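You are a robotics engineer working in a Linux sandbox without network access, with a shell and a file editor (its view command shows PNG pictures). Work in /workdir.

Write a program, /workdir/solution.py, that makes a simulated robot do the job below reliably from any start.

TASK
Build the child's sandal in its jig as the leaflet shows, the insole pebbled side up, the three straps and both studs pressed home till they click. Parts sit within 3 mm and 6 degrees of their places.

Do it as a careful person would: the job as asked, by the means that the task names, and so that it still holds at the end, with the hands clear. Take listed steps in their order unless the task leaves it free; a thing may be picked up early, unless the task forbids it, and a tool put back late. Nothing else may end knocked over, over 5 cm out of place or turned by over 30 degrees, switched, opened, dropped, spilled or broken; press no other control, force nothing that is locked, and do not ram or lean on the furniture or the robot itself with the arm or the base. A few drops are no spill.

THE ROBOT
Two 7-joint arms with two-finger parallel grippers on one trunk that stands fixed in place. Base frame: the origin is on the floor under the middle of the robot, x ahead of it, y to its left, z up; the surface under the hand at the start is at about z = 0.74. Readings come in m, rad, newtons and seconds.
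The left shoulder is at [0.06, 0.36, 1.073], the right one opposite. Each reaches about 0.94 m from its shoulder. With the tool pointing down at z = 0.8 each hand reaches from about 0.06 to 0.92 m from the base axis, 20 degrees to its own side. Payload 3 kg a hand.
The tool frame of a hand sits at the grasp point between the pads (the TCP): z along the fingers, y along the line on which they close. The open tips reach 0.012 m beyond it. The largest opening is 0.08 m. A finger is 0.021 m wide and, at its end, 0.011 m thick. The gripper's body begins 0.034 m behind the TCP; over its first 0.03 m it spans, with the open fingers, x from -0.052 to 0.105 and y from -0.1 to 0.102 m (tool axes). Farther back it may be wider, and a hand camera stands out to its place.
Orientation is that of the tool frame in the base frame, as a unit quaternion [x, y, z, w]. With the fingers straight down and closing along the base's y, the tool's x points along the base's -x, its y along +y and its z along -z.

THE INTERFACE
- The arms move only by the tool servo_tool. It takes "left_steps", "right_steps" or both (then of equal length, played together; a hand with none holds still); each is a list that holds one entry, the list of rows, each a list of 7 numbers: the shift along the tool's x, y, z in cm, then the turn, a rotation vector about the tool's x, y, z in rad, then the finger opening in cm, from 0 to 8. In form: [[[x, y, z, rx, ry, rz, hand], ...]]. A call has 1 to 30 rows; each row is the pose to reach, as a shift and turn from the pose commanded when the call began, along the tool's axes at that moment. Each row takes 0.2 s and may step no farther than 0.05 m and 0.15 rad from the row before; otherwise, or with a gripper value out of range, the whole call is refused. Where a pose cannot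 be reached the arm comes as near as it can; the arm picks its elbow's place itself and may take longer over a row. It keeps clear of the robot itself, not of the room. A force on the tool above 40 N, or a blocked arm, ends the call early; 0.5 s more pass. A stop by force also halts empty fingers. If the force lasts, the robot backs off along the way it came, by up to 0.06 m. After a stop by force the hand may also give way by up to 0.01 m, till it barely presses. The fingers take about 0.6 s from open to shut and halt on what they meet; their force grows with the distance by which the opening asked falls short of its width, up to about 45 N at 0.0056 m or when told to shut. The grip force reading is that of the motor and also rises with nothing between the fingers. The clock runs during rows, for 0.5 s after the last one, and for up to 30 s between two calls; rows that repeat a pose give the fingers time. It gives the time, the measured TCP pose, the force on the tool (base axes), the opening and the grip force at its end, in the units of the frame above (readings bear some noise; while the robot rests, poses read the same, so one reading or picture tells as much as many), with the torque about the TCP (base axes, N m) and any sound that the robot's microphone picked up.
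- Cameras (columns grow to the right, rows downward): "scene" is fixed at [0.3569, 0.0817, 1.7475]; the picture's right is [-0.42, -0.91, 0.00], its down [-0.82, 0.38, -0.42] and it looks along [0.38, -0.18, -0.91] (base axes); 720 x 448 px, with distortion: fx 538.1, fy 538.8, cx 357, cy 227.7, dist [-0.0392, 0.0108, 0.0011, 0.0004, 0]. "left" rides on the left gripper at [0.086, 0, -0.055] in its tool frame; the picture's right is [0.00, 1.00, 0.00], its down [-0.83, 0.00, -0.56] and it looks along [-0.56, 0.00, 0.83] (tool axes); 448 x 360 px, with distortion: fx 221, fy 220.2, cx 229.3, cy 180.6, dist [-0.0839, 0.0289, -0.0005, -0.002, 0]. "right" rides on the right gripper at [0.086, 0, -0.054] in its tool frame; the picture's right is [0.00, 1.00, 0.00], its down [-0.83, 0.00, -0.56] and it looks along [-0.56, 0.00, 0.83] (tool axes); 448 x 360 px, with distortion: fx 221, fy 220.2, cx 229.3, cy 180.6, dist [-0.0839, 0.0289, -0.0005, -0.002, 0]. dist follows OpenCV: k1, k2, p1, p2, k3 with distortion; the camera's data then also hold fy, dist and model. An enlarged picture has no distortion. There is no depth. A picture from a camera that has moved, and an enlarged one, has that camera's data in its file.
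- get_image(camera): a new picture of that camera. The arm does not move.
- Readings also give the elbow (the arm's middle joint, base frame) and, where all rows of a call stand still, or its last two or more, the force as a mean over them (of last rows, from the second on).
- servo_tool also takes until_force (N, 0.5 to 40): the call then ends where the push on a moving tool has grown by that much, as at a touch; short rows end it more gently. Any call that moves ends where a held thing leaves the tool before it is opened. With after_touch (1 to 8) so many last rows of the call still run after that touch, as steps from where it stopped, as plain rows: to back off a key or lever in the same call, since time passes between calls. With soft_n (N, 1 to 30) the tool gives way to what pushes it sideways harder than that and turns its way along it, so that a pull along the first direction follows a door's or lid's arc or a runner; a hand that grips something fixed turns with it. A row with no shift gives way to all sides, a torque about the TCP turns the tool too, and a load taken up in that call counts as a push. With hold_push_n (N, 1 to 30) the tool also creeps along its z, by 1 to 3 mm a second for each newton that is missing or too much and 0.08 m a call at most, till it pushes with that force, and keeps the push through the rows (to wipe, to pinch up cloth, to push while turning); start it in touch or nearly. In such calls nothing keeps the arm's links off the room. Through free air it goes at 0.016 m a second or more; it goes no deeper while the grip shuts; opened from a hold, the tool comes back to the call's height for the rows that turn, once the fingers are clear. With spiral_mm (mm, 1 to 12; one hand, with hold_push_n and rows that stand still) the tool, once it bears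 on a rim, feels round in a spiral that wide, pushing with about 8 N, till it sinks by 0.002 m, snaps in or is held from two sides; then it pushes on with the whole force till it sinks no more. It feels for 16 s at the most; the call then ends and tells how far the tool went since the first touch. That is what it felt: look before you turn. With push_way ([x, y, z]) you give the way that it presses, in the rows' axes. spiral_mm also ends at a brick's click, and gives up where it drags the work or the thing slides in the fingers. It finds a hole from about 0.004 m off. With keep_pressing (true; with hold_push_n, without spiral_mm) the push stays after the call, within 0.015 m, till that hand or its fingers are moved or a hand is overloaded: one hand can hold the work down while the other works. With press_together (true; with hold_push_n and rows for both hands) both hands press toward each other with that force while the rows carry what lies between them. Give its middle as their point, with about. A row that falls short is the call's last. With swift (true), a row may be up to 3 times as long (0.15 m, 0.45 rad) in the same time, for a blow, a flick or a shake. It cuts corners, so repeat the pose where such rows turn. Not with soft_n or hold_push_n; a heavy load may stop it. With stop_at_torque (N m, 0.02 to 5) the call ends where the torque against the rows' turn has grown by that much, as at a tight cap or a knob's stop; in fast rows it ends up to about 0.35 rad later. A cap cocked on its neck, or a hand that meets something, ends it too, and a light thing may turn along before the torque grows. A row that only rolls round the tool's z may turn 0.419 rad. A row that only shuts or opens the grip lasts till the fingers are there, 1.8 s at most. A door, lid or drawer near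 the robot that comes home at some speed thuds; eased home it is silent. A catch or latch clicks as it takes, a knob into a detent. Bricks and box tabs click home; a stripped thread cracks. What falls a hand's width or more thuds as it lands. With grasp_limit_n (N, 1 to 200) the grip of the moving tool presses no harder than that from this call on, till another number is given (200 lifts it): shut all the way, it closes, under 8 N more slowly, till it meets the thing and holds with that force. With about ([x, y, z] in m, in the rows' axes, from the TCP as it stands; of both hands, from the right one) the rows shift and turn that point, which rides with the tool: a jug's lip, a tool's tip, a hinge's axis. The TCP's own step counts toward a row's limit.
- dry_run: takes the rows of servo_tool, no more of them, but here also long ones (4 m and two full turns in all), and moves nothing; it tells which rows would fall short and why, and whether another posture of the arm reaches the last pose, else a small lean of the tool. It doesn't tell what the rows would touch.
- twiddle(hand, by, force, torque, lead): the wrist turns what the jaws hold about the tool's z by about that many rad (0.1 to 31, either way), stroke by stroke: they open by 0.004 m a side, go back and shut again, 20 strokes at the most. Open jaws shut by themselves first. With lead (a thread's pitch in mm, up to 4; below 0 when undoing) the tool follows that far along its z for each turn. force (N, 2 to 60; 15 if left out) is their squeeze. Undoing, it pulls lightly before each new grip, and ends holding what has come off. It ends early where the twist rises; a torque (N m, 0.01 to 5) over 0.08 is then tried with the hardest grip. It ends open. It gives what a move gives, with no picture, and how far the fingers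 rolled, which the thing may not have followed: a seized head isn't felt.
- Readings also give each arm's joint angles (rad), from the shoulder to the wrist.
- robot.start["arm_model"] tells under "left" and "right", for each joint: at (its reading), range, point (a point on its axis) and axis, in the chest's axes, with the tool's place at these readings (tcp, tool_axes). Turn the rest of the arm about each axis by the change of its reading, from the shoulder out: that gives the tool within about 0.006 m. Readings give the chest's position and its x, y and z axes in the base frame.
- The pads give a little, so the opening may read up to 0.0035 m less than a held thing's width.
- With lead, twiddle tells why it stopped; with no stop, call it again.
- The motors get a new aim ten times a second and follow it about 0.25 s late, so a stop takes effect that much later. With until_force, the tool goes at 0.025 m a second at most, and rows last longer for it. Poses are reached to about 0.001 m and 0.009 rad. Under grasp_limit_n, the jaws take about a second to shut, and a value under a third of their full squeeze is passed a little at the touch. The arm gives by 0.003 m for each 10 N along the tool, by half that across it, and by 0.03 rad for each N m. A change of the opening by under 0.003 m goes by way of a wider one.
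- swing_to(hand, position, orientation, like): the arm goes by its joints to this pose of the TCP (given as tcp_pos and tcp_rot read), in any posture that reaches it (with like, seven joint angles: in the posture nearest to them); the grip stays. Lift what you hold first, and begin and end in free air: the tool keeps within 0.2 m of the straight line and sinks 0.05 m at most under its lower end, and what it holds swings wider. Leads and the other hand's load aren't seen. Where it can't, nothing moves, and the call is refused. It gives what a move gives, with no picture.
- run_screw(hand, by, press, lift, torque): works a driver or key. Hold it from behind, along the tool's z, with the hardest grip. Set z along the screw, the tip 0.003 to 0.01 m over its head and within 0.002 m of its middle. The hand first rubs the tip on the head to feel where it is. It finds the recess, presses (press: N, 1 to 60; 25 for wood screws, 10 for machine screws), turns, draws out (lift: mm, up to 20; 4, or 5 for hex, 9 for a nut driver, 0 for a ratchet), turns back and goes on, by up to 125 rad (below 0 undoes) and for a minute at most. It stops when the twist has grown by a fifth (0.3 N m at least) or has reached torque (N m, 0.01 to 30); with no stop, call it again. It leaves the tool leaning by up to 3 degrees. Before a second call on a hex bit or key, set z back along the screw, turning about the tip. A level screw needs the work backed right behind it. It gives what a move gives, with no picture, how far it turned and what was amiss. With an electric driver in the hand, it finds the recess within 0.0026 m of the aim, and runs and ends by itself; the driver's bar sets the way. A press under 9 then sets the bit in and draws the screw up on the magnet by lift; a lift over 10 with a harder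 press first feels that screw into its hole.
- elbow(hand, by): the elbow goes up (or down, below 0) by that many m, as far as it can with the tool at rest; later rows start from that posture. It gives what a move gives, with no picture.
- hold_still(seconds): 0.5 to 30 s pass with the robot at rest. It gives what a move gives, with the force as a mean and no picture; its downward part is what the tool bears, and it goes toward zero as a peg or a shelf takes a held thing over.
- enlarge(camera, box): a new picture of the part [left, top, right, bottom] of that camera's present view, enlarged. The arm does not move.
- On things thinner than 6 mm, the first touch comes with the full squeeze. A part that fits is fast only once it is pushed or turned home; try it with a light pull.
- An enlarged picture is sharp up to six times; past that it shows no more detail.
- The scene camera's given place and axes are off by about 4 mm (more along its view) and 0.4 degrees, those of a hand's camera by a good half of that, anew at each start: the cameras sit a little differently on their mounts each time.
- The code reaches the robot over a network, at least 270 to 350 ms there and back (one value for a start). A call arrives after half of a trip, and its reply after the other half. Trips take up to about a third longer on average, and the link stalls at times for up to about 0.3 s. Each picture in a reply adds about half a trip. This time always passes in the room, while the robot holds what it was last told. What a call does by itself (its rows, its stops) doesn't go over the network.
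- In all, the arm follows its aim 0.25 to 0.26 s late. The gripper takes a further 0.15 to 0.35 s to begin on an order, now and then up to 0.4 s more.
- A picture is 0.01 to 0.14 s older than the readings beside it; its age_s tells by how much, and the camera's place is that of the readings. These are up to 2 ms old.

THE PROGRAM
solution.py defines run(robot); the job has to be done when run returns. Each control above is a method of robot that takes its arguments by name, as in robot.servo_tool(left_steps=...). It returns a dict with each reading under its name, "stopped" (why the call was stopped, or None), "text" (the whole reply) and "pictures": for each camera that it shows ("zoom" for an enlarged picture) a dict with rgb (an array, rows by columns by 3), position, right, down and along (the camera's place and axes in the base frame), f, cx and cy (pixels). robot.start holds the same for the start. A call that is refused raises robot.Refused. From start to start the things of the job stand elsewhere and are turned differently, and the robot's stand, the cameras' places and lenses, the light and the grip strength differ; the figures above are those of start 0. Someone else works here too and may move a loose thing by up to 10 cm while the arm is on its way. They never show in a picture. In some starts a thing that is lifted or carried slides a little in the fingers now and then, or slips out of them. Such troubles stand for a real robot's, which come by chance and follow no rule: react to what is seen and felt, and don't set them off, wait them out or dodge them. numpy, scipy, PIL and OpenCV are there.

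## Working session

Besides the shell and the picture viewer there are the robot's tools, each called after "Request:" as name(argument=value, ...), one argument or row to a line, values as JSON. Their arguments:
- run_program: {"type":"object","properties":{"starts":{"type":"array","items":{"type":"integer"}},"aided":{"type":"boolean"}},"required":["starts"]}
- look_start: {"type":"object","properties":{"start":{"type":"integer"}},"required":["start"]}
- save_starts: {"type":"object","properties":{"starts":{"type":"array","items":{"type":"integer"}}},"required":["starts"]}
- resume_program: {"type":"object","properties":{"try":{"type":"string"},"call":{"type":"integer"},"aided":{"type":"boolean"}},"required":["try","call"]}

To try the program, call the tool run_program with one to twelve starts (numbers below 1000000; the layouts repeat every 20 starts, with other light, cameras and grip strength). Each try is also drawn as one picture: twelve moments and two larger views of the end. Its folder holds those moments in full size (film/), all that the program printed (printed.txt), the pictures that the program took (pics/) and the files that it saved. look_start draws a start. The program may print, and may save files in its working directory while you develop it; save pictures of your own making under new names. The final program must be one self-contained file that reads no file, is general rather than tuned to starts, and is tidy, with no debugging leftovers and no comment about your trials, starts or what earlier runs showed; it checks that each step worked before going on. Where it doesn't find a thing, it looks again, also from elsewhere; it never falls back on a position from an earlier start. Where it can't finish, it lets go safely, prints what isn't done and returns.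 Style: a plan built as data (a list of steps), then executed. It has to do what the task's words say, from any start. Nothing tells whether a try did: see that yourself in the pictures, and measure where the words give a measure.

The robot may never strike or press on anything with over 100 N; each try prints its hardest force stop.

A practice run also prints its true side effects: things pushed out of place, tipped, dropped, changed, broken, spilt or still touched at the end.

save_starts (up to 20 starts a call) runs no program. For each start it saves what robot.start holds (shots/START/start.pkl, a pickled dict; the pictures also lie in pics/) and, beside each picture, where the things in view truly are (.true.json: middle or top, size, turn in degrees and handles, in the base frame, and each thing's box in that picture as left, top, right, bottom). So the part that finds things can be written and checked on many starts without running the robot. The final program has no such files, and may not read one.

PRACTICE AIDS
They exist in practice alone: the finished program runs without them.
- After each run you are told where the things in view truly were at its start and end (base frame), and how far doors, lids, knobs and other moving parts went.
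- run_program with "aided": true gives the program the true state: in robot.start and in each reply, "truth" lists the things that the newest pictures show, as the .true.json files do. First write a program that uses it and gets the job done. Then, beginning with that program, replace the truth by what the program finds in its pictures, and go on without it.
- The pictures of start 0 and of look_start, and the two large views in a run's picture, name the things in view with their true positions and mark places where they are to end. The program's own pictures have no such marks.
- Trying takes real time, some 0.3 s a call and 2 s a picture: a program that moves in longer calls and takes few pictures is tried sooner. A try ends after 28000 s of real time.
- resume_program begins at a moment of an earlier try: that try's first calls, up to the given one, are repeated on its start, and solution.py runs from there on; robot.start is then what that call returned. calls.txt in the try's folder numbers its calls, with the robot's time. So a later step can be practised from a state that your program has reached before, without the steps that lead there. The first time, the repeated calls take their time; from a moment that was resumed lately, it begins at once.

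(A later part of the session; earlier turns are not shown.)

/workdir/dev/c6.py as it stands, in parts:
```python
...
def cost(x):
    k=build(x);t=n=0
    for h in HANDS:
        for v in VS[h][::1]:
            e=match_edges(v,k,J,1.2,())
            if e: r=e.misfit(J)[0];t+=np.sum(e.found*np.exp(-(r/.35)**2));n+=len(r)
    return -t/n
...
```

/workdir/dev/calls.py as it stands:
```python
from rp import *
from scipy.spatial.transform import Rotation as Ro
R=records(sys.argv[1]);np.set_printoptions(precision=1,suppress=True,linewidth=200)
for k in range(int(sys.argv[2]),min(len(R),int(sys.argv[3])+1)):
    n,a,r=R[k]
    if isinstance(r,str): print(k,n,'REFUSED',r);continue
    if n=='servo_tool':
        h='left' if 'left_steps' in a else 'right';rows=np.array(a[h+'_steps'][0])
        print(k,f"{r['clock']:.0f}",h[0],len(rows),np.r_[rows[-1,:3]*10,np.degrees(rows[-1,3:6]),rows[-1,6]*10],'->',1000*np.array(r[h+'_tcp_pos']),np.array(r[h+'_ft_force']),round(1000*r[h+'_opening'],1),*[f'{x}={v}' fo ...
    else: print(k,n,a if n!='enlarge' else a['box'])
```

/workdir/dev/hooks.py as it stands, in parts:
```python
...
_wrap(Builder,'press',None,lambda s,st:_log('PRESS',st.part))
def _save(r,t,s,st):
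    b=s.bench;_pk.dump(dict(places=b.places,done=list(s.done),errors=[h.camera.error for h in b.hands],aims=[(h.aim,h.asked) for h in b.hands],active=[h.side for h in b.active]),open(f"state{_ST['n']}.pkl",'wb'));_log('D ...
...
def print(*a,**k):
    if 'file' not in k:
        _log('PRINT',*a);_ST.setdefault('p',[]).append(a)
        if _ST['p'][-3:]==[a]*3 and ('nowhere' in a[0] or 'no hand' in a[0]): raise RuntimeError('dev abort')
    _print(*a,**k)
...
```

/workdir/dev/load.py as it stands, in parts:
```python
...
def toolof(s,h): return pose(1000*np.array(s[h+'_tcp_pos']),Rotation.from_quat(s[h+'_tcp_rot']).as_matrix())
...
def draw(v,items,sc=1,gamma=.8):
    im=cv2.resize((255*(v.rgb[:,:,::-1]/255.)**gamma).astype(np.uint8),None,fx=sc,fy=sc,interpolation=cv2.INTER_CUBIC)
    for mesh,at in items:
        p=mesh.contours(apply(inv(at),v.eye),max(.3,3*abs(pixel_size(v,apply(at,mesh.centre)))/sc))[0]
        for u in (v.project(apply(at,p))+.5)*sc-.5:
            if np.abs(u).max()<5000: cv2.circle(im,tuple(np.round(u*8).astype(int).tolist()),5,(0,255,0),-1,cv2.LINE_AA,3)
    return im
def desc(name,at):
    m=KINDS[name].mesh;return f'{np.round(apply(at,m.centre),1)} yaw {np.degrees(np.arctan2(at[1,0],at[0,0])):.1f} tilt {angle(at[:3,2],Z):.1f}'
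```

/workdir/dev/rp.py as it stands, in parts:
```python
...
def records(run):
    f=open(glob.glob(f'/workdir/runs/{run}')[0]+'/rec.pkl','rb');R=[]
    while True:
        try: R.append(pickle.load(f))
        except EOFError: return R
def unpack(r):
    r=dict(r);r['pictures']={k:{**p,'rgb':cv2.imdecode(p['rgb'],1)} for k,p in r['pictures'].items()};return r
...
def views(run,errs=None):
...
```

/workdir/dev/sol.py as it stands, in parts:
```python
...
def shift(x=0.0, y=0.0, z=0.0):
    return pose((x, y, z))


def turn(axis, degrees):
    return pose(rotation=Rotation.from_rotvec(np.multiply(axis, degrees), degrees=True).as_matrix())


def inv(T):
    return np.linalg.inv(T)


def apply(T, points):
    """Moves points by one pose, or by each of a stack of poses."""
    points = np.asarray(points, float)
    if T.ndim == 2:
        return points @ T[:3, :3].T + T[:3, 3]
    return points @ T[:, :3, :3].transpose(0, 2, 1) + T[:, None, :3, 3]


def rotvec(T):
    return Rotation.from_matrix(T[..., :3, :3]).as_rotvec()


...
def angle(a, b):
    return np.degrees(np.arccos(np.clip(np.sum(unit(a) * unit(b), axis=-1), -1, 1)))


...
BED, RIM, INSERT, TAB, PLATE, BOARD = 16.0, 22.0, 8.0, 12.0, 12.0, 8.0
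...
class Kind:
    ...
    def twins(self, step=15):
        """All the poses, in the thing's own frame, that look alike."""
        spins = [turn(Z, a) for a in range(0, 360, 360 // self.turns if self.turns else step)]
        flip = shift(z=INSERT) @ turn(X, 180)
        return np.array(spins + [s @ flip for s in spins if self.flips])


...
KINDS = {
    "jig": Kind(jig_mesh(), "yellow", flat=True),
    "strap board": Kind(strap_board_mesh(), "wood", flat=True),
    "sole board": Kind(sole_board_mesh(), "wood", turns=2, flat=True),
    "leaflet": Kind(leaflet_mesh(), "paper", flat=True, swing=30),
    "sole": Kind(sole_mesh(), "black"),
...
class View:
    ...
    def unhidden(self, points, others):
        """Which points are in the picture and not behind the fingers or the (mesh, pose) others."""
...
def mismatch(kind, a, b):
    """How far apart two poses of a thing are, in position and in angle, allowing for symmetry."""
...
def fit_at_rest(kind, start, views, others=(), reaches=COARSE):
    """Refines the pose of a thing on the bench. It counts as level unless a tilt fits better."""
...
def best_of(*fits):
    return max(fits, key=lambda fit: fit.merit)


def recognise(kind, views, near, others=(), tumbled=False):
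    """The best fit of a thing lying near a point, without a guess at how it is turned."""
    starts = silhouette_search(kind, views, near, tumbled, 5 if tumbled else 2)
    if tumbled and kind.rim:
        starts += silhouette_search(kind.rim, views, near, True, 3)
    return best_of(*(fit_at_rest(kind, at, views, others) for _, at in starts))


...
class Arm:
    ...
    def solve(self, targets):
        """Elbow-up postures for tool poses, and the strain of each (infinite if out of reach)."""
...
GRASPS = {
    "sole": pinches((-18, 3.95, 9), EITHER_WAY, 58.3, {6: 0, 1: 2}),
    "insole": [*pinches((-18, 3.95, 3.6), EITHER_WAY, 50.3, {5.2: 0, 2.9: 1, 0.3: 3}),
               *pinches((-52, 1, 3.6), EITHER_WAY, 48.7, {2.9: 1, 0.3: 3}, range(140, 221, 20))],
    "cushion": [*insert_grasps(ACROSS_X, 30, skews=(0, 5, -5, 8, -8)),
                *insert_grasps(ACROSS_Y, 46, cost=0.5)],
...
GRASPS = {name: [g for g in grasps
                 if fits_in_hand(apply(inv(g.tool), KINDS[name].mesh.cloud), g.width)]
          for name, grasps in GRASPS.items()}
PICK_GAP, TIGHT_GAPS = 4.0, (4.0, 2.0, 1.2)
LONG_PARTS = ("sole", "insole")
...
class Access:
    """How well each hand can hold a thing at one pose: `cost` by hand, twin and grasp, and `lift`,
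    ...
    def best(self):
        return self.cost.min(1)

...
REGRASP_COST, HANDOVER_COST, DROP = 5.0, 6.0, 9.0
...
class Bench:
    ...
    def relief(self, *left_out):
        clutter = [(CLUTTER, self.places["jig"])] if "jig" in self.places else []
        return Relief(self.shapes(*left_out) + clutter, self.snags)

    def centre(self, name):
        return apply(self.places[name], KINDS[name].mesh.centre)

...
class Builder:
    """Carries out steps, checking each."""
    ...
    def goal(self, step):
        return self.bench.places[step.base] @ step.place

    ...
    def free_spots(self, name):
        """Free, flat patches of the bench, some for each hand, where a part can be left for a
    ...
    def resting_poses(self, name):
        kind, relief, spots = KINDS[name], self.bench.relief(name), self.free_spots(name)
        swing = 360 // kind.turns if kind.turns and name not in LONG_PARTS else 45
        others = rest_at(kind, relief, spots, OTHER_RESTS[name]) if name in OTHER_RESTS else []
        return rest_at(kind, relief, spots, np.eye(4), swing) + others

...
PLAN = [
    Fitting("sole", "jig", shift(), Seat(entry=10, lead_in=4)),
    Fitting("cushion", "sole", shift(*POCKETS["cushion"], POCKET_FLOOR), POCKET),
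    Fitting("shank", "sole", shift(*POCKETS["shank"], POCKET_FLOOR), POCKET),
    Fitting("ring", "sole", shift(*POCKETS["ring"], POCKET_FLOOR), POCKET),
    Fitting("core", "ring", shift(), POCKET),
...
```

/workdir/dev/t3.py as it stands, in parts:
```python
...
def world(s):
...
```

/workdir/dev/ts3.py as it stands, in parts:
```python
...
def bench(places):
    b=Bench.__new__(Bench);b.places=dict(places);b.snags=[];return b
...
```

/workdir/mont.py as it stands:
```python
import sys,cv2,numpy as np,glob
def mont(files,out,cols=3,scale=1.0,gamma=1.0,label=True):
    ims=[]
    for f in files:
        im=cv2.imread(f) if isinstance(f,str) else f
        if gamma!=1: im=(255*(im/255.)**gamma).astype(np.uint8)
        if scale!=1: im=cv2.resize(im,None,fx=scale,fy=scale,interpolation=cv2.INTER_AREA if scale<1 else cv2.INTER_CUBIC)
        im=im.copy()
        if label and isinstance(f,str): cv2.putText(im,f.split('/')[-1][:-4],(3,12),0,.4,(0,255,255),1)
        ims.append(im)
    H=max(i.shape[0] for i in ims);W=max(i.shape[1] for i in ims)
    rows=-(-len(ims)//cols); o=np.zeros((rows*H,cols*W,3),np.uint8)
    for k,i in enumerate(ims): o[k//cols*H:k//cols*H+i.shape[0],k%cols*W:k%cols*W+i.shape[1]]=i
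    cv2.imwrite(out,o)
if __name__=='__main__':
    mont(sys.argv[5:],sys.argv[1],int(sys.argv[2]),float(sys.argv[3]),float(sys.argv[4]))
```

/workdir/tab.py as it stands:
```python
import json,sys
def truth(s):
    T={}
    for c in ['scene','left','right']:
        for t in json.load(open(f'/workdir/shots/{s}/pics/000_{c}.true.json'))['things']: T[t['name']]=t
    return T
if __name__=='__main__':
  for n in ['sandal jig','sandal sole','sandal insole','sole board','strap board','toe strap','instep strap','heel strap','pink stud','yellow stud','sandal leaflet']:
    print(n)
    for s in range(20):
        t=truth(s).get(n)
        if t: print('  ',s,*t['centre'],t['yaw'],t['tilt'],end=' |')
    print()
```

```bash
cd /workdir/dev && export OMP_NUM_THREADS=1 OPENBLAS_NUM_THREADS=1 && sed -i 's/def _save(r,t,s,st):/def _save(r,t,s,st,**k):/' hooks.py && python3 calls.py 026_start20 156 168 | cut -c1-200; grep -E "\] jig|boards" ../runs/026_start20/dev.txt ../runs/021_start0/dev.txt| cut -c1-250; grep "plan " ../runs/021_start0/dev.txt | cut -c1-150; cat > p1.py <<'EOF'
from load import *
from rp import *
def load_state(run,call):
    d=f'/workdir/runs/{run}';f=open(d+'/meas.pkl','rb');M=[]
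    while True:
        try: M.append(pickle.load(f))
        except EOFError: break
    pl=[m for m in M if m[0]>=call][0][2]
    st=unpack(records(run)[0][2]);B=Builder(types.SimpleNamespace(start=st));B.bench.places=dict(pl);B.bench.examine=lambda n:None
    B.bench.first_seen={n:B.bench.centre(n) for n in LONG_PARTS if n in pl};return B
if __name__=='__main__':
  for call in (95,125):
    B=load_state('026_start20',call);b=B.bench;B.done['sole']=PLAN[0];st=PLAN[1];n='cushion';G=GRASPS[n]
    print(desc('sole',b.places['sole']),desc('leaflet',b.places['leaflet']),desc(n,b.places[n]))
    put=Access(b.hands,b.relief(n),G,B.goal(st)@KINDS[n].twins(),0,st.seat.proud)
    pick=Access(b.hands,b.relief(n),G,b.places[n]@KINDS[n].twins(),PICK_GAP)
    print('clear',put.clear.sum(),'finite',np.isfinite(put.cost).sum((1,2)),'pick',np.isfinite(pick.cost).sum((1,2)))
    for h,t,g in list(zip(*np.unravel_index(np.argsort(put.cost,axis=None),put.cost.shape)))[:14]:
        T=put.tools[t,g];print(h,t,g,G[g].width,G[g].skew,f'c{put.cost[h,t,g]:.1f} lift{put.lift[t,g]:.1f}',T[:3,2].round(2),T[:3,0].round(2),f'pick {pick.best[h,g]:.1f}')
EOF
python3 p1.py
```

```text
156 320 r 8 [-0.  0. 12.  0. -0.  0. 57.] -> [ 777.  -403.6  752.7] [0.5 0.5 1.4] 56.7 until_force=5 
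157 322 r 2 [-0.  0.  0. -0.  0.  0.  0.] -> [ 777.1 -403.7  752.9] [-0.5  0.5 -0.5] 46.1 grasp_limit_n=40 
158 324 r 4 [ -0.   0. -15.  -0.   0.   0.   0.] -> [ 776.9 -403.9  767.6] [0.5 0.4 0. ] 46.1 
159 325 r 2 [ -0.    0.  -31.1   0.    0.    0.    0. ] -> [ 778.1 -403.3  797.4] [-0.9 -0.6 -0.9] 46.1 
160 swing_to {'hand': 'right', 'like': [-0.07597388726597014, 0.8791165009681663, 0.01720723512385419, 1.4530003564334106, -0.01819839845705404, 0.8095709931976967, -1.9722794939700972], 'position': [
161 hold_still {'seconds': 0.5}
162 331 r 14 [ 0.   0.  41.4  0.  -0.   0.   0. ] -> [ 777.5 -404.4  757.5] [-0.1 -0.8  0. ] 46.1 until_force=6 
163 334 r 11 [ 0.  0.  6. -0.  0.  0.  0.] -> [ 778.1 -405.   752.4] [-0.6  0.4  1.8] 46.1 until_force=3.5 
164 335 r 1 [ 0.   0.  -0.5 -0.  -0.   0.   0. ] -> [ 778.1 -405.   752.4] [0.2 0.1 2.7] 46.1 
165 336 r 2 [ 0.   0.   0.   0.  -0.   0.  51.3] -> [ 777.7 -405.1  752. ] [ 0.   0.5 -0.2] 54.1 stopped in row 2 (
166 338 r 7 [  0.    0.  -20.    0.   -0.    0.   51.3] -> [ 777.8 -404.8  771.7] [-0.7 -0.1  0.3] 50.9 
167 340 r 3 [  0.    0.  -65.2   0.   -0.    0.   51.3] -> [ 775.7 -405.4  836. ] [-0.4 -0.3 -1. ] 50.9 
168 swing_to {'hand': 'right', 'like': [-0.10014346922213807, 0.8247385806113211, 0.015656890591854957, 1.3921622882162663, -0.014293313702787884, 0.9247416355315129, -2.175288841323251], 'position': 
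../runs/026_start20/dev.txt:[36 56s] jig (765.5,14.6,752.0) y0.0 t0.0 leaflet (1038.5,61.5,872.5) y-1.4 t0.0 [-1.8,-0.7,-0.7,-0.3,-1.5,3.5] [2.3,-1.5,-1.2,-2.4,-3.1,0.2] 7.31
../runs/026_start20/dev.txt:[53 90s] boards (764.2,-205.0,744.0) y-0.1 t0.0 (765.7,249.3,744.0) y4.7 t0.0 12.06
../runs/021_start0/dev.txt:[36 65s] jig (765.0,14.5,751.9) y0.0 t0.0 leaflet (1017.0,62.9,872.5) y-14.2 t0.0 [-1.9,-0.8,2.9,0.3,2.2,-1.2] [-1.3,-1.4,-3.1,-2.3,4.6,-0.5] 16.82
../runs/021_start0/dev.txt:[53 105s] boards (764.0,-205.1,744.0) y-0.1 t0.0 (764.9,249.3,744.0) y4.6 t0.0 27.93
[57 138s] plan sole left final w58.3 tilt 0/0 0.28
[100 226s] plan instep strap right stage (741.9,-424.9,770.6) y-180.0 t0.0 w24.0 tilt 21/21 15.79
[125 283s] plan cushion right final w30 tilt 30/30 3.36
[178 401s] plan shank right final w16 tilt 10/10 0.38
[207 456s] plan ring right final w31.1 tilt 0/0 1.11
[237 514s] plan core right final w17 tilt 0/0 1.57
[272 586s] plan insole left final w50.3 tilt 0/0 0.25
[303 646s] plan toe strap left final w21.0 tilt 21/21 0.78
[341 720s] plan instep strap right final w24.0 tilt 20/20 1.24
[377 788s] plan heel strap right final w65.8 tilt 35/10 0.39
[419 868s] plan pink stud right final w19 tilt 35/35 14.94
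[458 967s] plan yellow stud right final w22 tilt 10/10 3.06
[764.9  14.3 763. ] yaw -0.1 tilt 0.0 [1038.5   61.5  872.5] yaw -1.4 tilt 0.0 [ 777.8 -404.7  744.9] yaw 89.9 tilt 0.2
clear 82 finite [17  5] pick [ 0 13]
0 1 227 30 -5 c5.7 lift10.4 [ 0.09 -0.34 -0.94] [ 0.    0.94 -0.34] pick inf
0 1 222 30 -5 c5.8 lift10.7 [ 0.09 -0.5  -0.86] [ 0.    0.87 -0.5 ] pick inf
0 0 251 30 5 c5.9 lift10.7 [ 0.09 -0.5  -0.86] [-0.   -0.87  0.5 ] pick inf
0 0 246 30 5 c6.0 lift10.4 [ 0.09 -0.34 -0.94] [-0.   -0.94  0.34] pick inf
0 1 125 30 0 c6.3 lift9.8 [-0.   -0.5  -0.87] [ 0.    0.87 -0.5 ] pick inf
0 0 155 30 0 c6.4 lift9.8 [-0.   -0.5  -0.87] [-0.   -0.87  0.5 ] pick inf
0 0 160 30 0 c6.5 lift10.1 [-0.   -0.64 -0.77] [-0.   -0.77  0.64] pick inf
0 1 220 30 0 c6.7 lift7.5 [-0.   -0.5  -0.87] [ 0.    0.87 -0.5 ] pick inf
0 0 250 30 0 c6.8 lift7.5 [-0.   -0.5  -0.87] [-0.   -0.87  0.5 ] pick inf
0 0 256 30 5 c6.8 lift10.9 [ 0.09 -0.64 -0.76] [-0.   -0.77  0.64] pick inf
0 0 255 30 0 c7.0 lift8.1 [-0.   -0.64 -0.77] [-0.   -0.77  0.64] pick inf
1 0 221 30 5 c7.1 lift10.7 [ 0.09  0.5  -0.86] [-0.   -0.87 -0.5 ] pick inf
1 1 252 30 -5 c7.1 lift10.7 [ 0.09  0.5  -0.86] [0.   0.87 0.5 ] pick inf
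1 1 257 30 -5 c7.6 lift10.9 [ 0.09  0.64 -0.76] [0.   0.77 0.64] pick inf
[764.9  14.3 763. ] yaw -0.1 tilt 0.0 [1038.5   61.5  872.5] yaw -1.4 tilt 0.0 [ 776.9 -404.7  743. ] yaw 89.8 tilt 0.2
clear 82 finite [17  5] pick [0 9]
0 1 227 30 -5 c5.7 lift10.4 [ 0.09 -0.34 -0.94] [ 0.    0.94 -0.34] pick inf
0 1 222 30 -5 c5.8 lift10.7 [ 0.09 -0.5  -0.86] [ 0.    0.87 -0.5 ] pick inf
0 0 251 30 5 c5.9 lift10.7 [ 0.09 -0.5  -0.86] [-0.   -0.87  0.5 ] pick inf
0 0 246 30 5 c6.0 lift10.4 [ 0.09 -0.34 -0.94] [-0.   -0.94  0.34] pick inf
0 1 125 30 0 c6.3 lift9.8 [-0.   -0.5  -0.87] [ 0.    0.87 -0.5 ] pick inf
0 0 155 30 0 c6.4 lift9.8 [-0.   -0.5  -0.87] [-0.   -0.87  0.5 ] pick inf
0 0 160 30 0 c6.5 lift10.1 [-0.   -0.64 -0.77] [-0.   -0.77  0.64] pick inf
0 1 220 30 0 c6.7 lift7.5 [-0.   -0.5  -0.87] [ 0.    0.87 -0.5 ] pick inf
0 0 250 30 0 c6.8 lift7.5 [-0.   -0.5  -0.87] [-0.   -0.87  0.5 ] pick inf
0 0 256 30 5 c6.8 lift10.9 [ 0.09 -0.64 -0.76] [-0.   -0.77  0.64] pick inf
0 0 255 30 0 c7.0 lift8.1 [-0.   -0.64 -0.77] [-0.   -0.77  0.64] pick inf
1 0 221 30 5 c7.1 lift10.7 [ 0.09  0.5  -0.86] [-0.   -0.87 -0.5 ] pick inf
1 1 252 30 -5 c7.1 lift10.7 [ 0.09  0.5  -0.86] [0.   0.87 0.5 ] pick inf
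1 1 257 30 -5 c7.6 lift10.9 [ 0.09  0.64 -0.76] [0.   0.77 0.64] pick inf
```

```bash
cd /workdir/dev && export OMP_NUM_THREADS=1 OPENBLAS_NUM_THREADS=1 && cat > lf.py <<'EOF'
from load import *
from t3 import world
import re
for d in sorted(glob.glob('/workdir/runs/02[1-9]_*')+glob.glob('/workdir/runs/0[3-9]*'),key=lambda d:int(d.split('start')[1])%20):
    s=int(d.split('start')[1])%20
    try: l=[l for l in open(d+'/dev.txt') if '] jig (' in l][0]
    except Exception: continue
    m=re.search(r'leaflet \(([-0-9.]+),([-0-9.]+),[-0-9.]+\) y([-0-9.]+)',l);W=world(s)
    if 'leaflet' not in W: print(d[14:],m.groups(),'no truth');continue
    c=apply(W['leaflet'],KINDS['leaflet'].mesh.centre);y=np.degrees(np.arctan2(W['leaflet'][1,0],W['leaflet'][0,0]))
    print(d[14:],np.round(np.array(m.groups(),float)-np.r_[c[:2],y]),'true rel',np.round(c[:2]-W['jig'][:2,3]),round(y))
EOF
python3 lf.py; python3 -c "
from load import *
print(truth(0).get('sandal leaflet'))"
```

```text
026_start20 ('1038.5', '61.5', '-1.4') no truth
021_start0 ('1017.0', '62.9', '-14.2') no truth
026_start21 [ 3.  1. -1.] true rel [337. -12.] 14
021_start1 [4. 2. 1.] true rel [337. -12.] 14
025_start2 ('995.7', '-4.0', '5.2') no truth
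026_start22 ('997.3', '-2.9', '5.6') no truth
023_start2 ('995.7', '-4.1', '5.3') no truth
024_start2 ('995.8', '-4.0', '5.3') no truth
026_start23 ('953.8', '75.6', '-7.5') no truth
021_start3 ('951.1', '50.8', '-7.2') no truth
026_start24 ('948.3', '29.9', '2.4') no truth
024_start4 ('948.2', '31.2', '3.3') no truth
025_start4 ('947.8', '31.4', '3.2') no truth
023_start4 ('948.1', '31.4', '3.2') no truth
026_start25 [ 6. -0.  0.] true rel [323.  11.] -2
026_start26 ('928.8', '-10.5', '1.6') no truth
021_start6 ('920.7', '-13.3', '1.5') no truth
023_start7 [ 6. -0. -0.] true rel [308.  21.] 6
021_start7 [ 6. -0. -0.] true rel [308.  21.] 6
026_start27 [ 6. -1. -0.] true rel [308.  21.] 6
026_start28 [ 1. -3.  0.] true rel [286.  36.] -1
021_start8 [ 1. -1.  0.] true rel [286.  36.] -1
025_start9 ('1028.6', '-130.7', '0.6') no truth
023_start9 ('1029.1', '-130.3', '0.3') no truth
024_start9 ('1030.2', '-130.1', '2.6') no truth
026_start29 ('1040.9', '-100.8', '6.3') no truth
021_start10 ('994.3', '87.2', '3.6') no truth
021_start11 ('1095.2', '141.1', '-21.3') no truth
025_start12 ('929.0', '-35.8', '-5.1') no truth
024_start12 ('928.8', '-35.8', '-5.1') no truth
023_start12 ('928.8', '-35.9', '-5.1') no truth
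021_start13 ('926.4', '14.6', '2.2') no truth
021_start14 ('940.4', '-14.8', '-7.7') no truth
025_start15 ('961.6', '39.7', '0.8') no truth
024_start15 ('958.7', '46.8', '-5.3') no truth
023_start15 ('958.3', '46.1', '-4.9') no truth
024_start16 ('1053.5', '90.1', '-7.2') no truth
023_start16 ('1053.4', '89.9', '-7.2') no truth
025_start16 ('1053.5', '85.0', '-8.0') no truth
023_start19 ('965.1', '-31.6', '6.2') no truth
None
```

```bash
cd /workdir/dev && export OMP_NUM_THREADS=1 OPENBLAS_NUM_THREADS=1 && cat > p2.py <<'EOF'
from p1 import *
for call in (90,125):
    B=load_state('026_start20',call);b=B.bench;B.done['sole']=PLAN[0];st=PLAN[1];n='cushion';G=GRASPS[n];K=KINDS[n]
    if call==90: b.places['sole']=pickle.load(open('../runs/026_start20/state93.pkl','rb'))['places']['sole']
    print(desc('sole',b.places['sole']),desc(n,b.places[n]))
    R=b.relief(n)
    put=Access(b.hands,R,G,B.goal(st)@K.twins(),0,st.seat.proud)
    pick=Access(b.hands,R,G,b.places[n]@K.twins(),PICK_GAP)
    print('spots',np.round(B.free_spots(n)).tolist())
    for r in B.resting_poses(n):
        s=Access(b.hands,R,G,r@K.twins(),PICK_GAP,DROP)
        print(desc(n,r),'arrive',np.round((s.best+pick.best).min(1),1),'leave',np.round((s.flush+put.best).min(1),1),'flush',np.isfinite(s.flush).sum(1))
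    print([(int(g),round(float(put.best[0,g]),1)) for g in np.where(np.isfinite(put.best[0]))[0]],[(int(g),round(float(put.best[1,g]),1)) for g in np.where(np.isfinite(put.best[1]))[0]])
    T=put.tools[put.clear];tl=angle(T[:,:3,2],-Z)
    for h in b.hands:
        P,s=h.arm.solve(T);print(h.side,[(round(float(t)),round(float(p[3]),2),round(float(x),1)) for t,p,x in zip(tl,P,s) if t<12][:12])
EOF
python3 p2.py
```

```text
[764.9  14.3 763. ] yaw -0.1 tilt 0.0 [ 816.5 -290.7  763.4] yaw -1.6 tilt 18.9
spots [[617.0, 425.0, 740.0], [767.0, 195.0, 748.0], [777.0, -405.0, 740.0]]
[617.  425.1 744. ] yaw 0.0 tilt 0.0 arrive [inf inf] leave [9.7 inf] flush [8 0]
[617.  425.1 744. ] yaw 45.0 tilt 0.0 arrive [inf inf] leave [9.7 inf] flush [13  0]
[617.  425.1 744. ] yaw 90.0 tilt 0.0 arrive [inf inf] leave [inf inf] flush [8 0]
[617.  425.1 744. ] yaw 135.0 tilt 0.0 arrive [inf inf] leave [9.7 inf] flush [13  0]
[767.2 195.2 752. ] yaw 0.0 tilt 0.0 arrive [inf inf] leave [9.7 inf] flush [16  0]
[767.2 195.2 752. ] yaw 45.0 tilt 0.0 arrive [inf inf] leave [9.9 inf] flush [17  0]
[767.2 195.2 752. ] yaw 90.0 tilt 0.0 arrive [inf inf] leave [10.1  inf] flush [16  0]
[767.2 195.2 752. ] yaw 135.0 tilt 0.0 arrive [inf inf] leave [9.7 inf] flush [17  0]
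[ 777.5 -404.8  744. ] yaw 0.0 tilt 0.0 arrive [inf 5.5] leave [inf inf] flush [0 7]
[ 777.5 -404.8  744. ] yaw 45.0 tilt 0.0 arrive [inf 1.6] leave [inf inf] flush [ 0 10]
[ 777.5 -404.8  744. ] yaw 90.0 tilt 0.0 arrive [inf 1.5] leave [inf inf] flush [0 7]
[ 777.5 -404.8  744. ] yaw 135.0 tilt 0.0 arrive [inf 1.5] leave [inf inf] flush [ 0 10]
[(125, 6.3), (155, 6.4), (160, 6.5), (165, 7.9), (170, 10.3), (220, 6.7), (222, 5.8), (227, 5.7), (246, 6.0), (250, 6.8), (251, 5.9), (255, 7.0), (256, 6.8), (260, 8.5), (261, 8.3), (265, 10.9), (266, 10.3)] [(221, 7.1), (252, 7.1), (257, 7.6), (262, 9.0), (267, 11.0)]
left [(0, 0.68, inf), (10, 0.68, inf), (0, 0.68, inf), (10, 0.68, inf), (10, 0.68, inf), (11, 0.68, inf), (11, 0.68, inf), (0, 0.68, inf), (5, 0.68, inf), (5, 0.68, inf), (10, 0.72, inf), (11, 0.68, inf)]
right [(0, 0.68, inf), (10, 0.68, inf), (0, 0.68, inf), (10, 0.68, inf), (10, 0.68, inf), (11, 0.68, inf), (11, 0.68, inf), (0, 0.68, inf), (5, 0.72, inf), (5, 0.68, inf), (10, 0.68, inf), (11, 0.68, inf)]
[764.9  14.3 763. ] yaw -0.1 tilt 0.0 [ 776.9 -404.7  743. ] yaw 89.8 tilt 0.2
spots [[617.0, 425.0, 740.0], [767.0, 195.0, 748.0], [777.0, -405.0, 740.0]]
[617.  425.1 744. ] yaw 0.0 tilt 0.0 arrive [inf inf] leave [9.7 inf] flush [8 0]
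[617.  425.1 744. ] yaw 45.0 tilt 0.0 arrive [inf inf] leave [9.7 inf] flush [13  0]
[617.  425.1 744. ] yaw 90.0 tilt 0.0 arrive [inf inf] leave [inf inf] flush [8 0]
[617.  425.1 744. ] yaw 135.0 tilt 0.0 arrive [inf inf] leave [9.7 inf] flush [13  0]
[767.2 195.2 752. ] yaw 0.0 tilt 0.0 arrive [inf inf] leave [9.7 inf] flush [16  0]
[767.2 195.2 752. ] yaw 45.0 tilt 0.0 arrive [inf inf] leave [9.9 inf] flush [17  0]
[767.2 195.2 752. ] yaw 90.0 tilt 0.0 arrive [inf inf] leave [10.1  inf] flush [16  0]
[767.2 195.2 752. ] yaw 135.0 tilt 0.0 arrive [inf inf] leave [9.7 inf] flush [17  0]
[ 777.5 -404.8  744. ] yaw 0.0 tilt 0.0 arrive [inf  3.] leave [inf inf] flush [0 7]
[ 777.5 -404.8  744. ] yaw 45.0 tilt 0.0 arrive [inf  3.] leave [inf inf] flush [ 0 10]
[ 777.5 -404.8  744. ] yaw 90.0 tilt 0.0 arrive [inf  3.] leave [inf inf] flush [0 7]
[ 777.5 -404.8  744. ] yaw 135.0 tilt 0.0 arrive [inf  3.] leave [inf inf] flush [ 0 10]
[(125, 6.3), (155, 6.4), (160, 6.5), (165, 7.9), (170, 10.3), (220, 6.7), (222, 5.8), (227, 5.7), (246, 6.0), (250, 6.8), (251, 5.9), (255, 7.0), (256, 6.8), (260, 8.5), (261, 8.3), (265, 10.9), (266, 10.3)] [(221, 7.1), (252, 7.1), (257, 7.6), (262, 9.0), (267, 11.0)]
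left [(0, 0.68, inf), (10, 0.68, inf), (0, 0.68, inf), (10, 0.68, inf), (10, 0.68, inf), (11, 0.68, inf), (11, 0.68, inf), (0, 0.68, inf), (5, 0.68, inf), (5, 0.68, inf), (10, 0.72, inf), (11, 0.68, inf)]
right [(0, 0.68, inf), (10, 0.68, inf), (0, 0.68, inf), (10, 0.68, inf), (10, 0.68, inf), (11, 0.68, inf), (11, 0.68, inf), (0, 0.68, inf), (5, 0.72, inf), (5, 0.68, inf), (10, 0.68, inf), (11, 0.68, inf)]
```

```bash
cd /workdir/dev && export OMP_NUM_THREADS=1 OPENBLAS_NUM_THREADS=1 && python3 -c "
from load import *
from rp import *
R=records('026_start20')
for k in (115,116,117,140,141,164,165,189,190):
    n,a,r=R[k]
    if n=='servo_tool': T=toolof(r,'right');print(k,T[:3,3].round(1),T[:3,1].round(2),r['right_ft_force'],r['right_opening'],a['right_steps'][0][-1][6])
print(R[165][2]['text'][:600])
"; grep -l "passed its limit" ../runs/02*/dev.txt | xargs grep -B2 "passed its limit" | cut -c1-190
```

```text
115 [ 777.5 -404.2  753. ] [-1.   -0.   -0.02] [-0.4, 0.7, 1.1] 0.0496 5.010000000000001
116 [ 776.9 -404.   772.3] [-1.   -0.   -0.02] [0.4, 0.4, -0.1] 0.0496 5.010000000000001
117 [ 777.4 -404.1  836.2] [-1.   -0.   -0.02] [-0.6, -0.8, -0.1] 0.0496 5.010000000000001
140 [ 777.2 -403.9  752. ] [-1.  0.  0.] [0.3, 0.1, -0.6] 0.0498 5.0
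141 [ 777.9 -404.8  772.5] [-1.  0.  0.] [-0.2, 0.6, -0.6] 0.0498 5.0
164 [ 778.1 -405.   752.4] [-0.94 -0.34 -0.  ] [0.2, 0.1, 2.7] 0.0461 0.0
165 [ 777.7 -405.1  752. ] [-0.94 -0.34  0.  ] [0.0, 0.5, -0.2] 0.0541 5.130000000000001
189 [ 777.4 -404.5  753.2] [-0.94 -0.34 -0.  ] [0.1, -0.1, -0.2] 0.0459 0.0
190 [ 777.4 -404.5  753.1] [-0.94 -0.34 -0.  ] [-0.3, -1.2, 0.2] 0.0511 5.110000000000001
clock: 336.3
left_tcp_pos: [0.38, 0.5494, 1.0001]
left_tcp_rot: [0.0, 1.0, 0.002, 0.002]
left_ft_force: [0.0, 0.8, -0.2]
left_mean force: [0.08, 0.07, -0.01]
left_wrist_torque: [-0.01, -0.02, -0.01]
left_opening: 0.0799
left_grasp_force: 0.0
left_joint angles: [-0.51, -0.449, -0.024, 2.726, -0.017, 0.859, -0.522]
left_elbow: [0.0067, 0.3326, 1.3949]
right_tcp_pos: [0.7777, -0.4051, 0.752]
right_tcp_rot: [0.819, -0.573, -0.001, 0.001]
right_ft_force: [0.0, 0.5, -0.2]
right_mean force: [-0.2, -0.15, 3.56]
right_wrist_torque: [0.03, 0.01, 0.0]
right_opening: 0.0541
right_grasp_force: 0.0
right_jo
../runs/021_start7/dev.txt-[169 330s] mouth 10.06 10.49 [0.,0.] [-0.,0.2] [-0.1,0.5,-0.4] [-20.,10.,10.]
../runs/021_start7/dev.txt-[170 332s] mouth 8.56 8.29 [-0.,0.] [-0.1,0.2] [-0.1,0.,0.2] [20.,-10.,-30.]
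../runs/021_start7/dev.txt:[173 335s] STOP stopped in row 2 (right hand): the force on the tool passed its limit at 40 N (the readings are from after the stop); the commanded pose is now the
--
../runs/021_start8/dev.txt-[119 268s] mouth 9.80 9.28 [0.,0.] [-0.2,-0.] [-1.1,-0.2,-0.5] [-10.,-10.,10.]
../runs/021_start8/dev.txt-[120 270s] felt 3 at [-0.3,0.3,0.2] [0.1,0.3,-0.6]
../runs/021_start8/dev.txt:[122 272s] STOP stopped in row 2 (right hand): the force on the tool passed its limit at 40 N (the readings are from after the stop); the commanded pose is now the
--
../runs/023_start16/dev.txt-[128 244s] plan cushion right final w30 tilt 20/20 0.20
../runs/023_start16/dev.txt-[135 261s] picked cushion 28.90
../runs/023_start16/dev.txt:[137 265s] STOP stopped in row 8 (right hand): the force on the tool passed its limit at 40 N (the readings are from after the stop); the commanded pose is now th
--
../runs/026_start20/dev.txt-[151 296s] plan cushion right stage (777.5,-404.8,744.0) y89.8 t0.1 gap4.0 slack5 w49.0 tilt 0/0 11.22
../runs/026_start20/dev.txt-[158 324s] picked cushion 46.10
../runs/026_start20/dev.txt:[165 336s] STOP stopped in row 2 (right hand): the force on the tool passed its limit at 40 N (the readings are from after the stop); the commanded pose is now th
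```

```bash
cd /workdir/dev && export OMP_NUM_THREADS=1 OPENBLAS_NUM_THREADS=1 && cat > lf2.py <<'EOF'
from load import *
from rp import *
K=KINDS['leaflet'];ims=[]
for run in sys.argv[1:]:
    d=f'/workdir/runs/{run}';V,c=views(run);[v.masks.clear() for v in V.values()]
    n0=int([l for l in open(d+'/dev.txt') if '] jig (' in l][0][1:].split()[0])
    first=[V[k] for k in V][:2];vs=[V[k] for k in V if k>n0][:8];pl=pickle.load(open(d+'/meas.pkl','rb'))[2]
    at=pl['leaflet'];p=apply(at,K.mesh.centre);t=time.time()
    sh=sorted(first+vs,key=lambda v:-v.unhidden(apply(at,K.mesh.cloud[:200]),()).mean())[:4]
    f=best_of(fit_at_rest(K,at,sh),recognise(K,sh,p))
    print(run,desc('leaflet',at),'->',desc('leaflet',f.pose),np.round([g or -1 for g in f.grades],2),round(time.time()-t,1),flush=True)
    if len(ims)<12: ims+=[draw(v,[(K.mesh,at)]) for v in first]+[draw(v,[(K.mesh,f.pose)]) for v in sh[:2]]
mont(ims,'../pics/m.png',4,.8)
EOF
rm -f ../pics/m.png; python3 lf2.py 026_start20 021_start0 021_start11 026_start29 025_start9 026_start23 021_start3 025_start15 024_start15 026_start26 021_start6 026_start25 026_start28 && echo ok
```

```text
026_start20 [1038.5   61.5  872.5] yaw -1.4 tilt 0.0 -> [1038.8   56.9  872.5] yaw -1.5 tilt 0.0 [0.73 0.4  0.48 0.68] 1.1
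021_start0 [1017.    62.9  872.5] yaw -14.2 tilt 0.0 -> [1038.1   56.2  872.5] yaw -1.4 tilt 0.0 [0.8  0.44 0.53 0.62] 1.0
021_start11 [1095.2  141.1  872.5] yaw -21.3 tilt 0.0 -> [1094.1  141.2  872.5] yaw -20.1 tilt 0.0 [0.16 0.21 0.07 0.12] 1.0
026_start29 [1040.9 -100.8  872.5] yaw 6.3 tilt 0.0 -> [1043.5 -122.8  872.5] yaw 6.6 tilt 0.0 [0.25 0.69 0.77 0.31] 1.0
025_start9 [1028.6 -130.7  872.5] yaw 0.6 tilt 0.0 -> [1042.1 -124.1  872.5] yaw 6.5 tilt 0.0 [0.38 0.74 0.44 0.44] 1.0
026_start23 [953.8  75.6 872.5] yaw -7.5 tilt 0.0 -> [951.4  42.1 872.5] yaw -7.5 tilt 0.0 [0.81 0.47 0.36 0.25] 1.0
021_start3 [951.1  50.8 872.5] yaw -7.2 tilt 0.0 -> [951.2  42.3 872.5] yaw -7.5 tilt 0.0 [0.7  0.47 0.48 0.21] 1.0
025_start15 [961.6  39.7 872.5] yaw 0.8 tilt 0.0 -> [957.9  39.3 872.5] yaw 0.2 tilt 0.0 [0.8  0.49 0.23 0.47] 1.0
024_start15 [958.7  46.8 872.5] yaw -5.3 tilt 0.0 -> [958.4  39.8 872.5] yaw 0.2 tilt 0.0 [0.81 0.51 0.4  0.47] 0.7
026_start26 [928.8 -10.5 872.5] yaw 1.6 tilt 0.0 -> [923.  -11.  872.5] yaw 1.9 tilt 0.0 [0.77 0.65 0.51 0.47] 0.9
021_start6 [920.7 -13.3 872.5] yaw 1.5 tilt 0.0 -> [922.8 -11.9 872.5] yaw 2.0 tilt 0.0 [0.53 0.6  0.45 0.28] 0.9
026_start25 [944.6 125.9 872.5] yaw -1.9 tilt 0.0 -> [944.5 124.5 872.5] yaw -2.3 tilt 0.0 [0.63 0.51 0.52 0.67] 0.9
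026_start28 [851.9  -1.8 872.5] yaw -1.0 tilt 0.0 -> [8.552e+02 7.000e-01 8.725e+02] yaw -1.1 tilt 0.0 [0.67 0.68 0.27 0.48] 1.0
ok
```

View /workdir/pics/m.png

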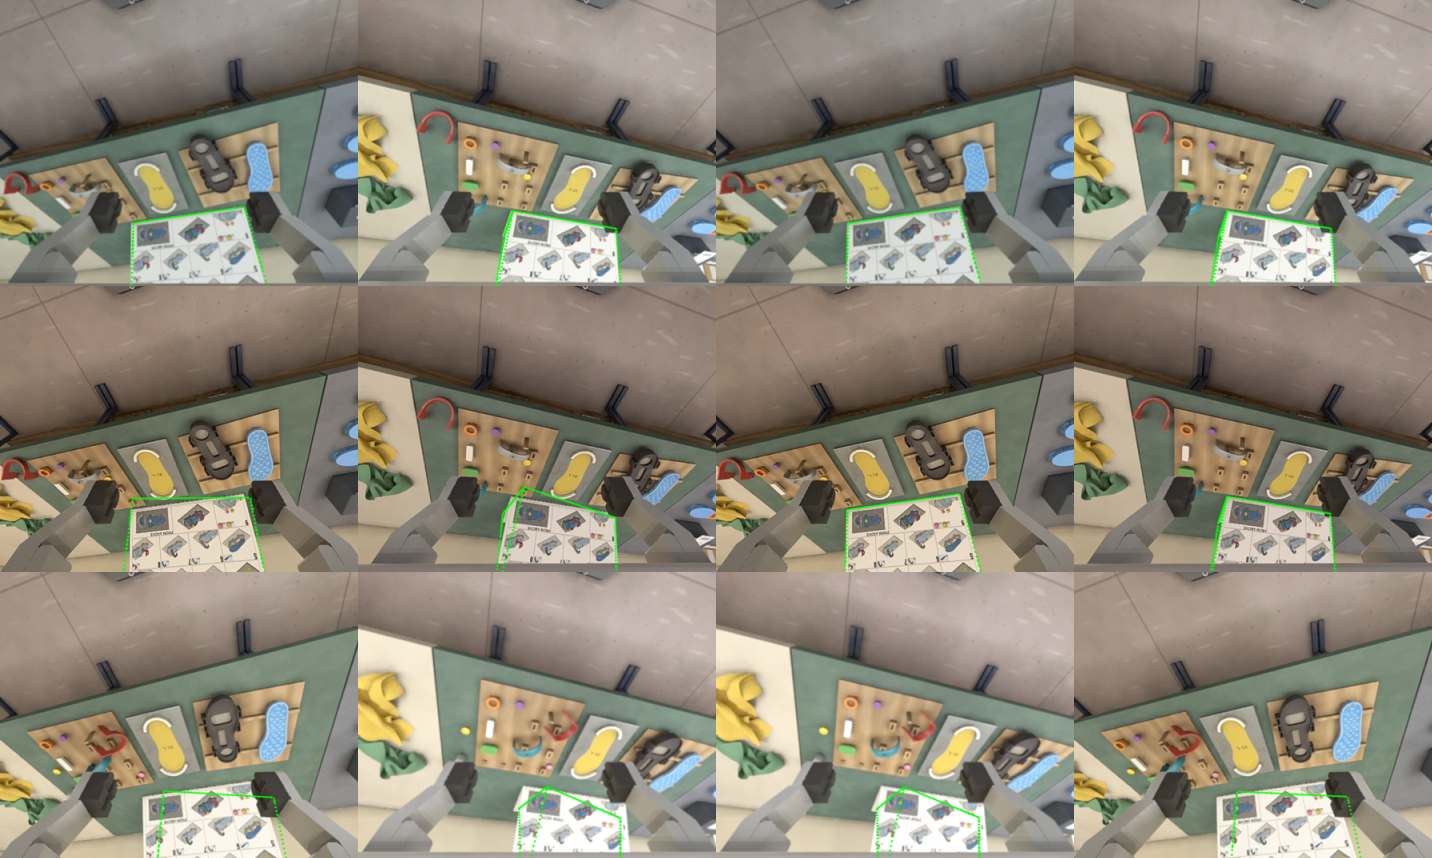

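```bash
cd /workdir/dev && export OMP_NUM_THREADS=1 OPENBLAS_NUM_THREADS=1 && cat > lf2.py <<'EOF'
from load import *
from rp import *
K=KINDS['leaflet'];ims=[]
for run in sys.argv[1:]:
    d=f'/workdir/runs/{run}';V,c=views(run);[v.masks.clear() for v in V.values()]
    n0=int([l for l in open(d+'/dev.txt') if '] jig (' in l][0][1:].split()[0])
    first=[V[k] for k in V][:2];vs=[V[k] for k in V if k>n0][:8];pl=pickle.load(open(d+'/meas.pkl','rb'))[2]
    t=time.time()
    starts=[pl['jig']@shift(x,y,-PLATE)@turn(Z,a) for x in (190,230) for y in (-35,0,35) for a in (-10,0,10)]
    F=[fit_at_rest(K,s,first) for s in starts];f=best_of(*F);at=f.pose;t1=time.time()-t
    sh=sorted(first+vs,key=lambda v:-v.unhidden(apply(at,K.mesh.cloud[:200]),()).mean())[:4]
    g=fit_at_rest(K,at,sh)
    rel=lambda a:np.r_[(inv(pl['jig'])@a)[:2,3],np.degrees(rotvec(inv(pl['jig'])@a))[2]].round(1)
    print(run,rel(pl['leaflet']),'->',rel(at),round(f.grade,2),'n',sum(mismatch(K,x.pose,at)[0]<8 for x in F),'->',rel(g.pose),round(g.grade,2),round(t1,1),flush=True)
EOF
python3 -c "import load"; (python3 lf2.py 026_start20 021_start0 021_start11 026_start29 025_start9 026_start23 021_start3 025_start15 024_start15 026_start26 021_start6 > /tmp/a.txt 2>&1 &); python3 lf2.py 026_start25 026_start28 026_start21 026_start22 026_start24 026_start27 021_start10 025_start12 021_start13 021_start14 025_start16 023_start19; sleep 5; cat /tmp/a.txt
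```

```text
026_start25 [232.7  13.5  -2. ] -> [231.5  12.4  -2.3] 0.59 n 7 -> [232.6  12.6  -2.3] 0.55 1.1
026_start28 [190.   34.1  -1. ] -> [193.7  35.9  -0.9] 0.7 n 4 -> [193.4  36.7  -1.1] 0.4 1.1
026_start21 [245.7 -33.5  13.2] -> [246.5 -35.4  13.7] 0.52 n 6 -> [247.6 -35.2  13.7] 0.35 1.0
026_start22 [235.7 -27.8   5.6] -> [235.6 -27.6   5.3] 0.49 n 6 -> [236.1 -26.9   5.2] 0.46 1.0
026_start24 [186.8  10.4   2.3] -> [185.   12.    2.4] 0.63 n 4 -> [185.5  12.6   2.4] 0.37 1.0
026_start27 [218.    9.7   5.9] -> [216.2   9.8   5.7] 0.78 n 7 -> [217.   10.    5.6] 0.58 1.1
021_start10 [232.7 -33.7   3.7] -> [227.5 -35.8   3.5] 0.56 n 6 -> [227.7 -34.7   3.2] 0.42 1.1
025_start12 [217.5   6.6  -5.2] -> [216.9   4.5  -5.4] 0.79 n 5 -> [216.2   4.8  -5.4] 0.43 1.0
021_start13 [214.8 -54.2   2.1] -> [217.6 -53.3   2.1] 0.84 n 3 -> [218.  -52.8   2. ] 0.49 1.1
021_start14 [229.2 -17.6  -7.7] -> [232.9 -16.4  -9.1] 0.61 n 7 -> [233.1 -15.8  -9.2] 0.28 1.2
025_start16 [242.8  33.2  -8.1] -> [236.   32.1  -7.3] 0.56 n 7 -> [237.8  33.9  -7.8] 0.34 1.2
023_start19 [203.3 -57.1   6.1] -> [202.2 -53.9   6. ] 0.61 n 5 -> [202.4 -53.1   5.8] 0.45 1.2
026_start20 [176.5  48.6  -1.4] -> [175.9  42.5  -1.3] 0.5 n 4 -> [176.8  44.   -1.5] 0.49 1.0
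021_start0 [158.3  71.5 -14.2] -> [176.9  42.6  -1.5] 0.54 n 4 -> [176.3  43.1  -1.3] 0.33 1.1
021_start11 [290.3 110.6 -21.3] -> [233.9  37.7  -1.1] 0.57 n 6 -> [234.7  38.7  -1.5] 0.36 1.4
026_start29 [228.9 -27.4   6.1] -> [230.6 -51.1   6.6] 0.44 n 6 -> [230.5 -50.8   6.2] 0.39 1.1
025_start9 [216.5 -47.8   0.5] -> [229.6 -51.6   6.4] 0.53 n 6 -> [230.6 -51.2   6.3] 0.44 1.0
026_start23 [242.8  72.9  -7.5] -> [240.5  38.4  -7.4] 0.6 n 8 -> [240.4  39.5  -7.5] 0.36 1.0
021_start3 [240.   47.8  -7.2] -> [240.7  38.1  -7.3] 0.64 n 6 -> [240.2  39.7  -7.5] 0.34 1.0
025_start15 [199.5  22.7   0.7] -> [195.5  22.6   0.2] 0.56 n 6 -> [1.958e+02 2.330e+01 1.000e-01] 0.36 1.0
024_start15 [197.2  39.7  -5.5] -> [195.9  22.6   0.2] 0.58 n 7 -> [196.4  23.3   0. ] 0.47 1.7
026_start26 [217.1 -29.3   1.6] -> [212.2 -30.7   1.8] 0.72 n 5 -> [211.3 -30.2   1.8] 0.54 1.0
021_start6 [209.4 -31.7   1.4] -> [211.4 -31.6   1.9] 0.61 n 5 -> [211.5 -31.1   1.9] 0.37 1.3
```

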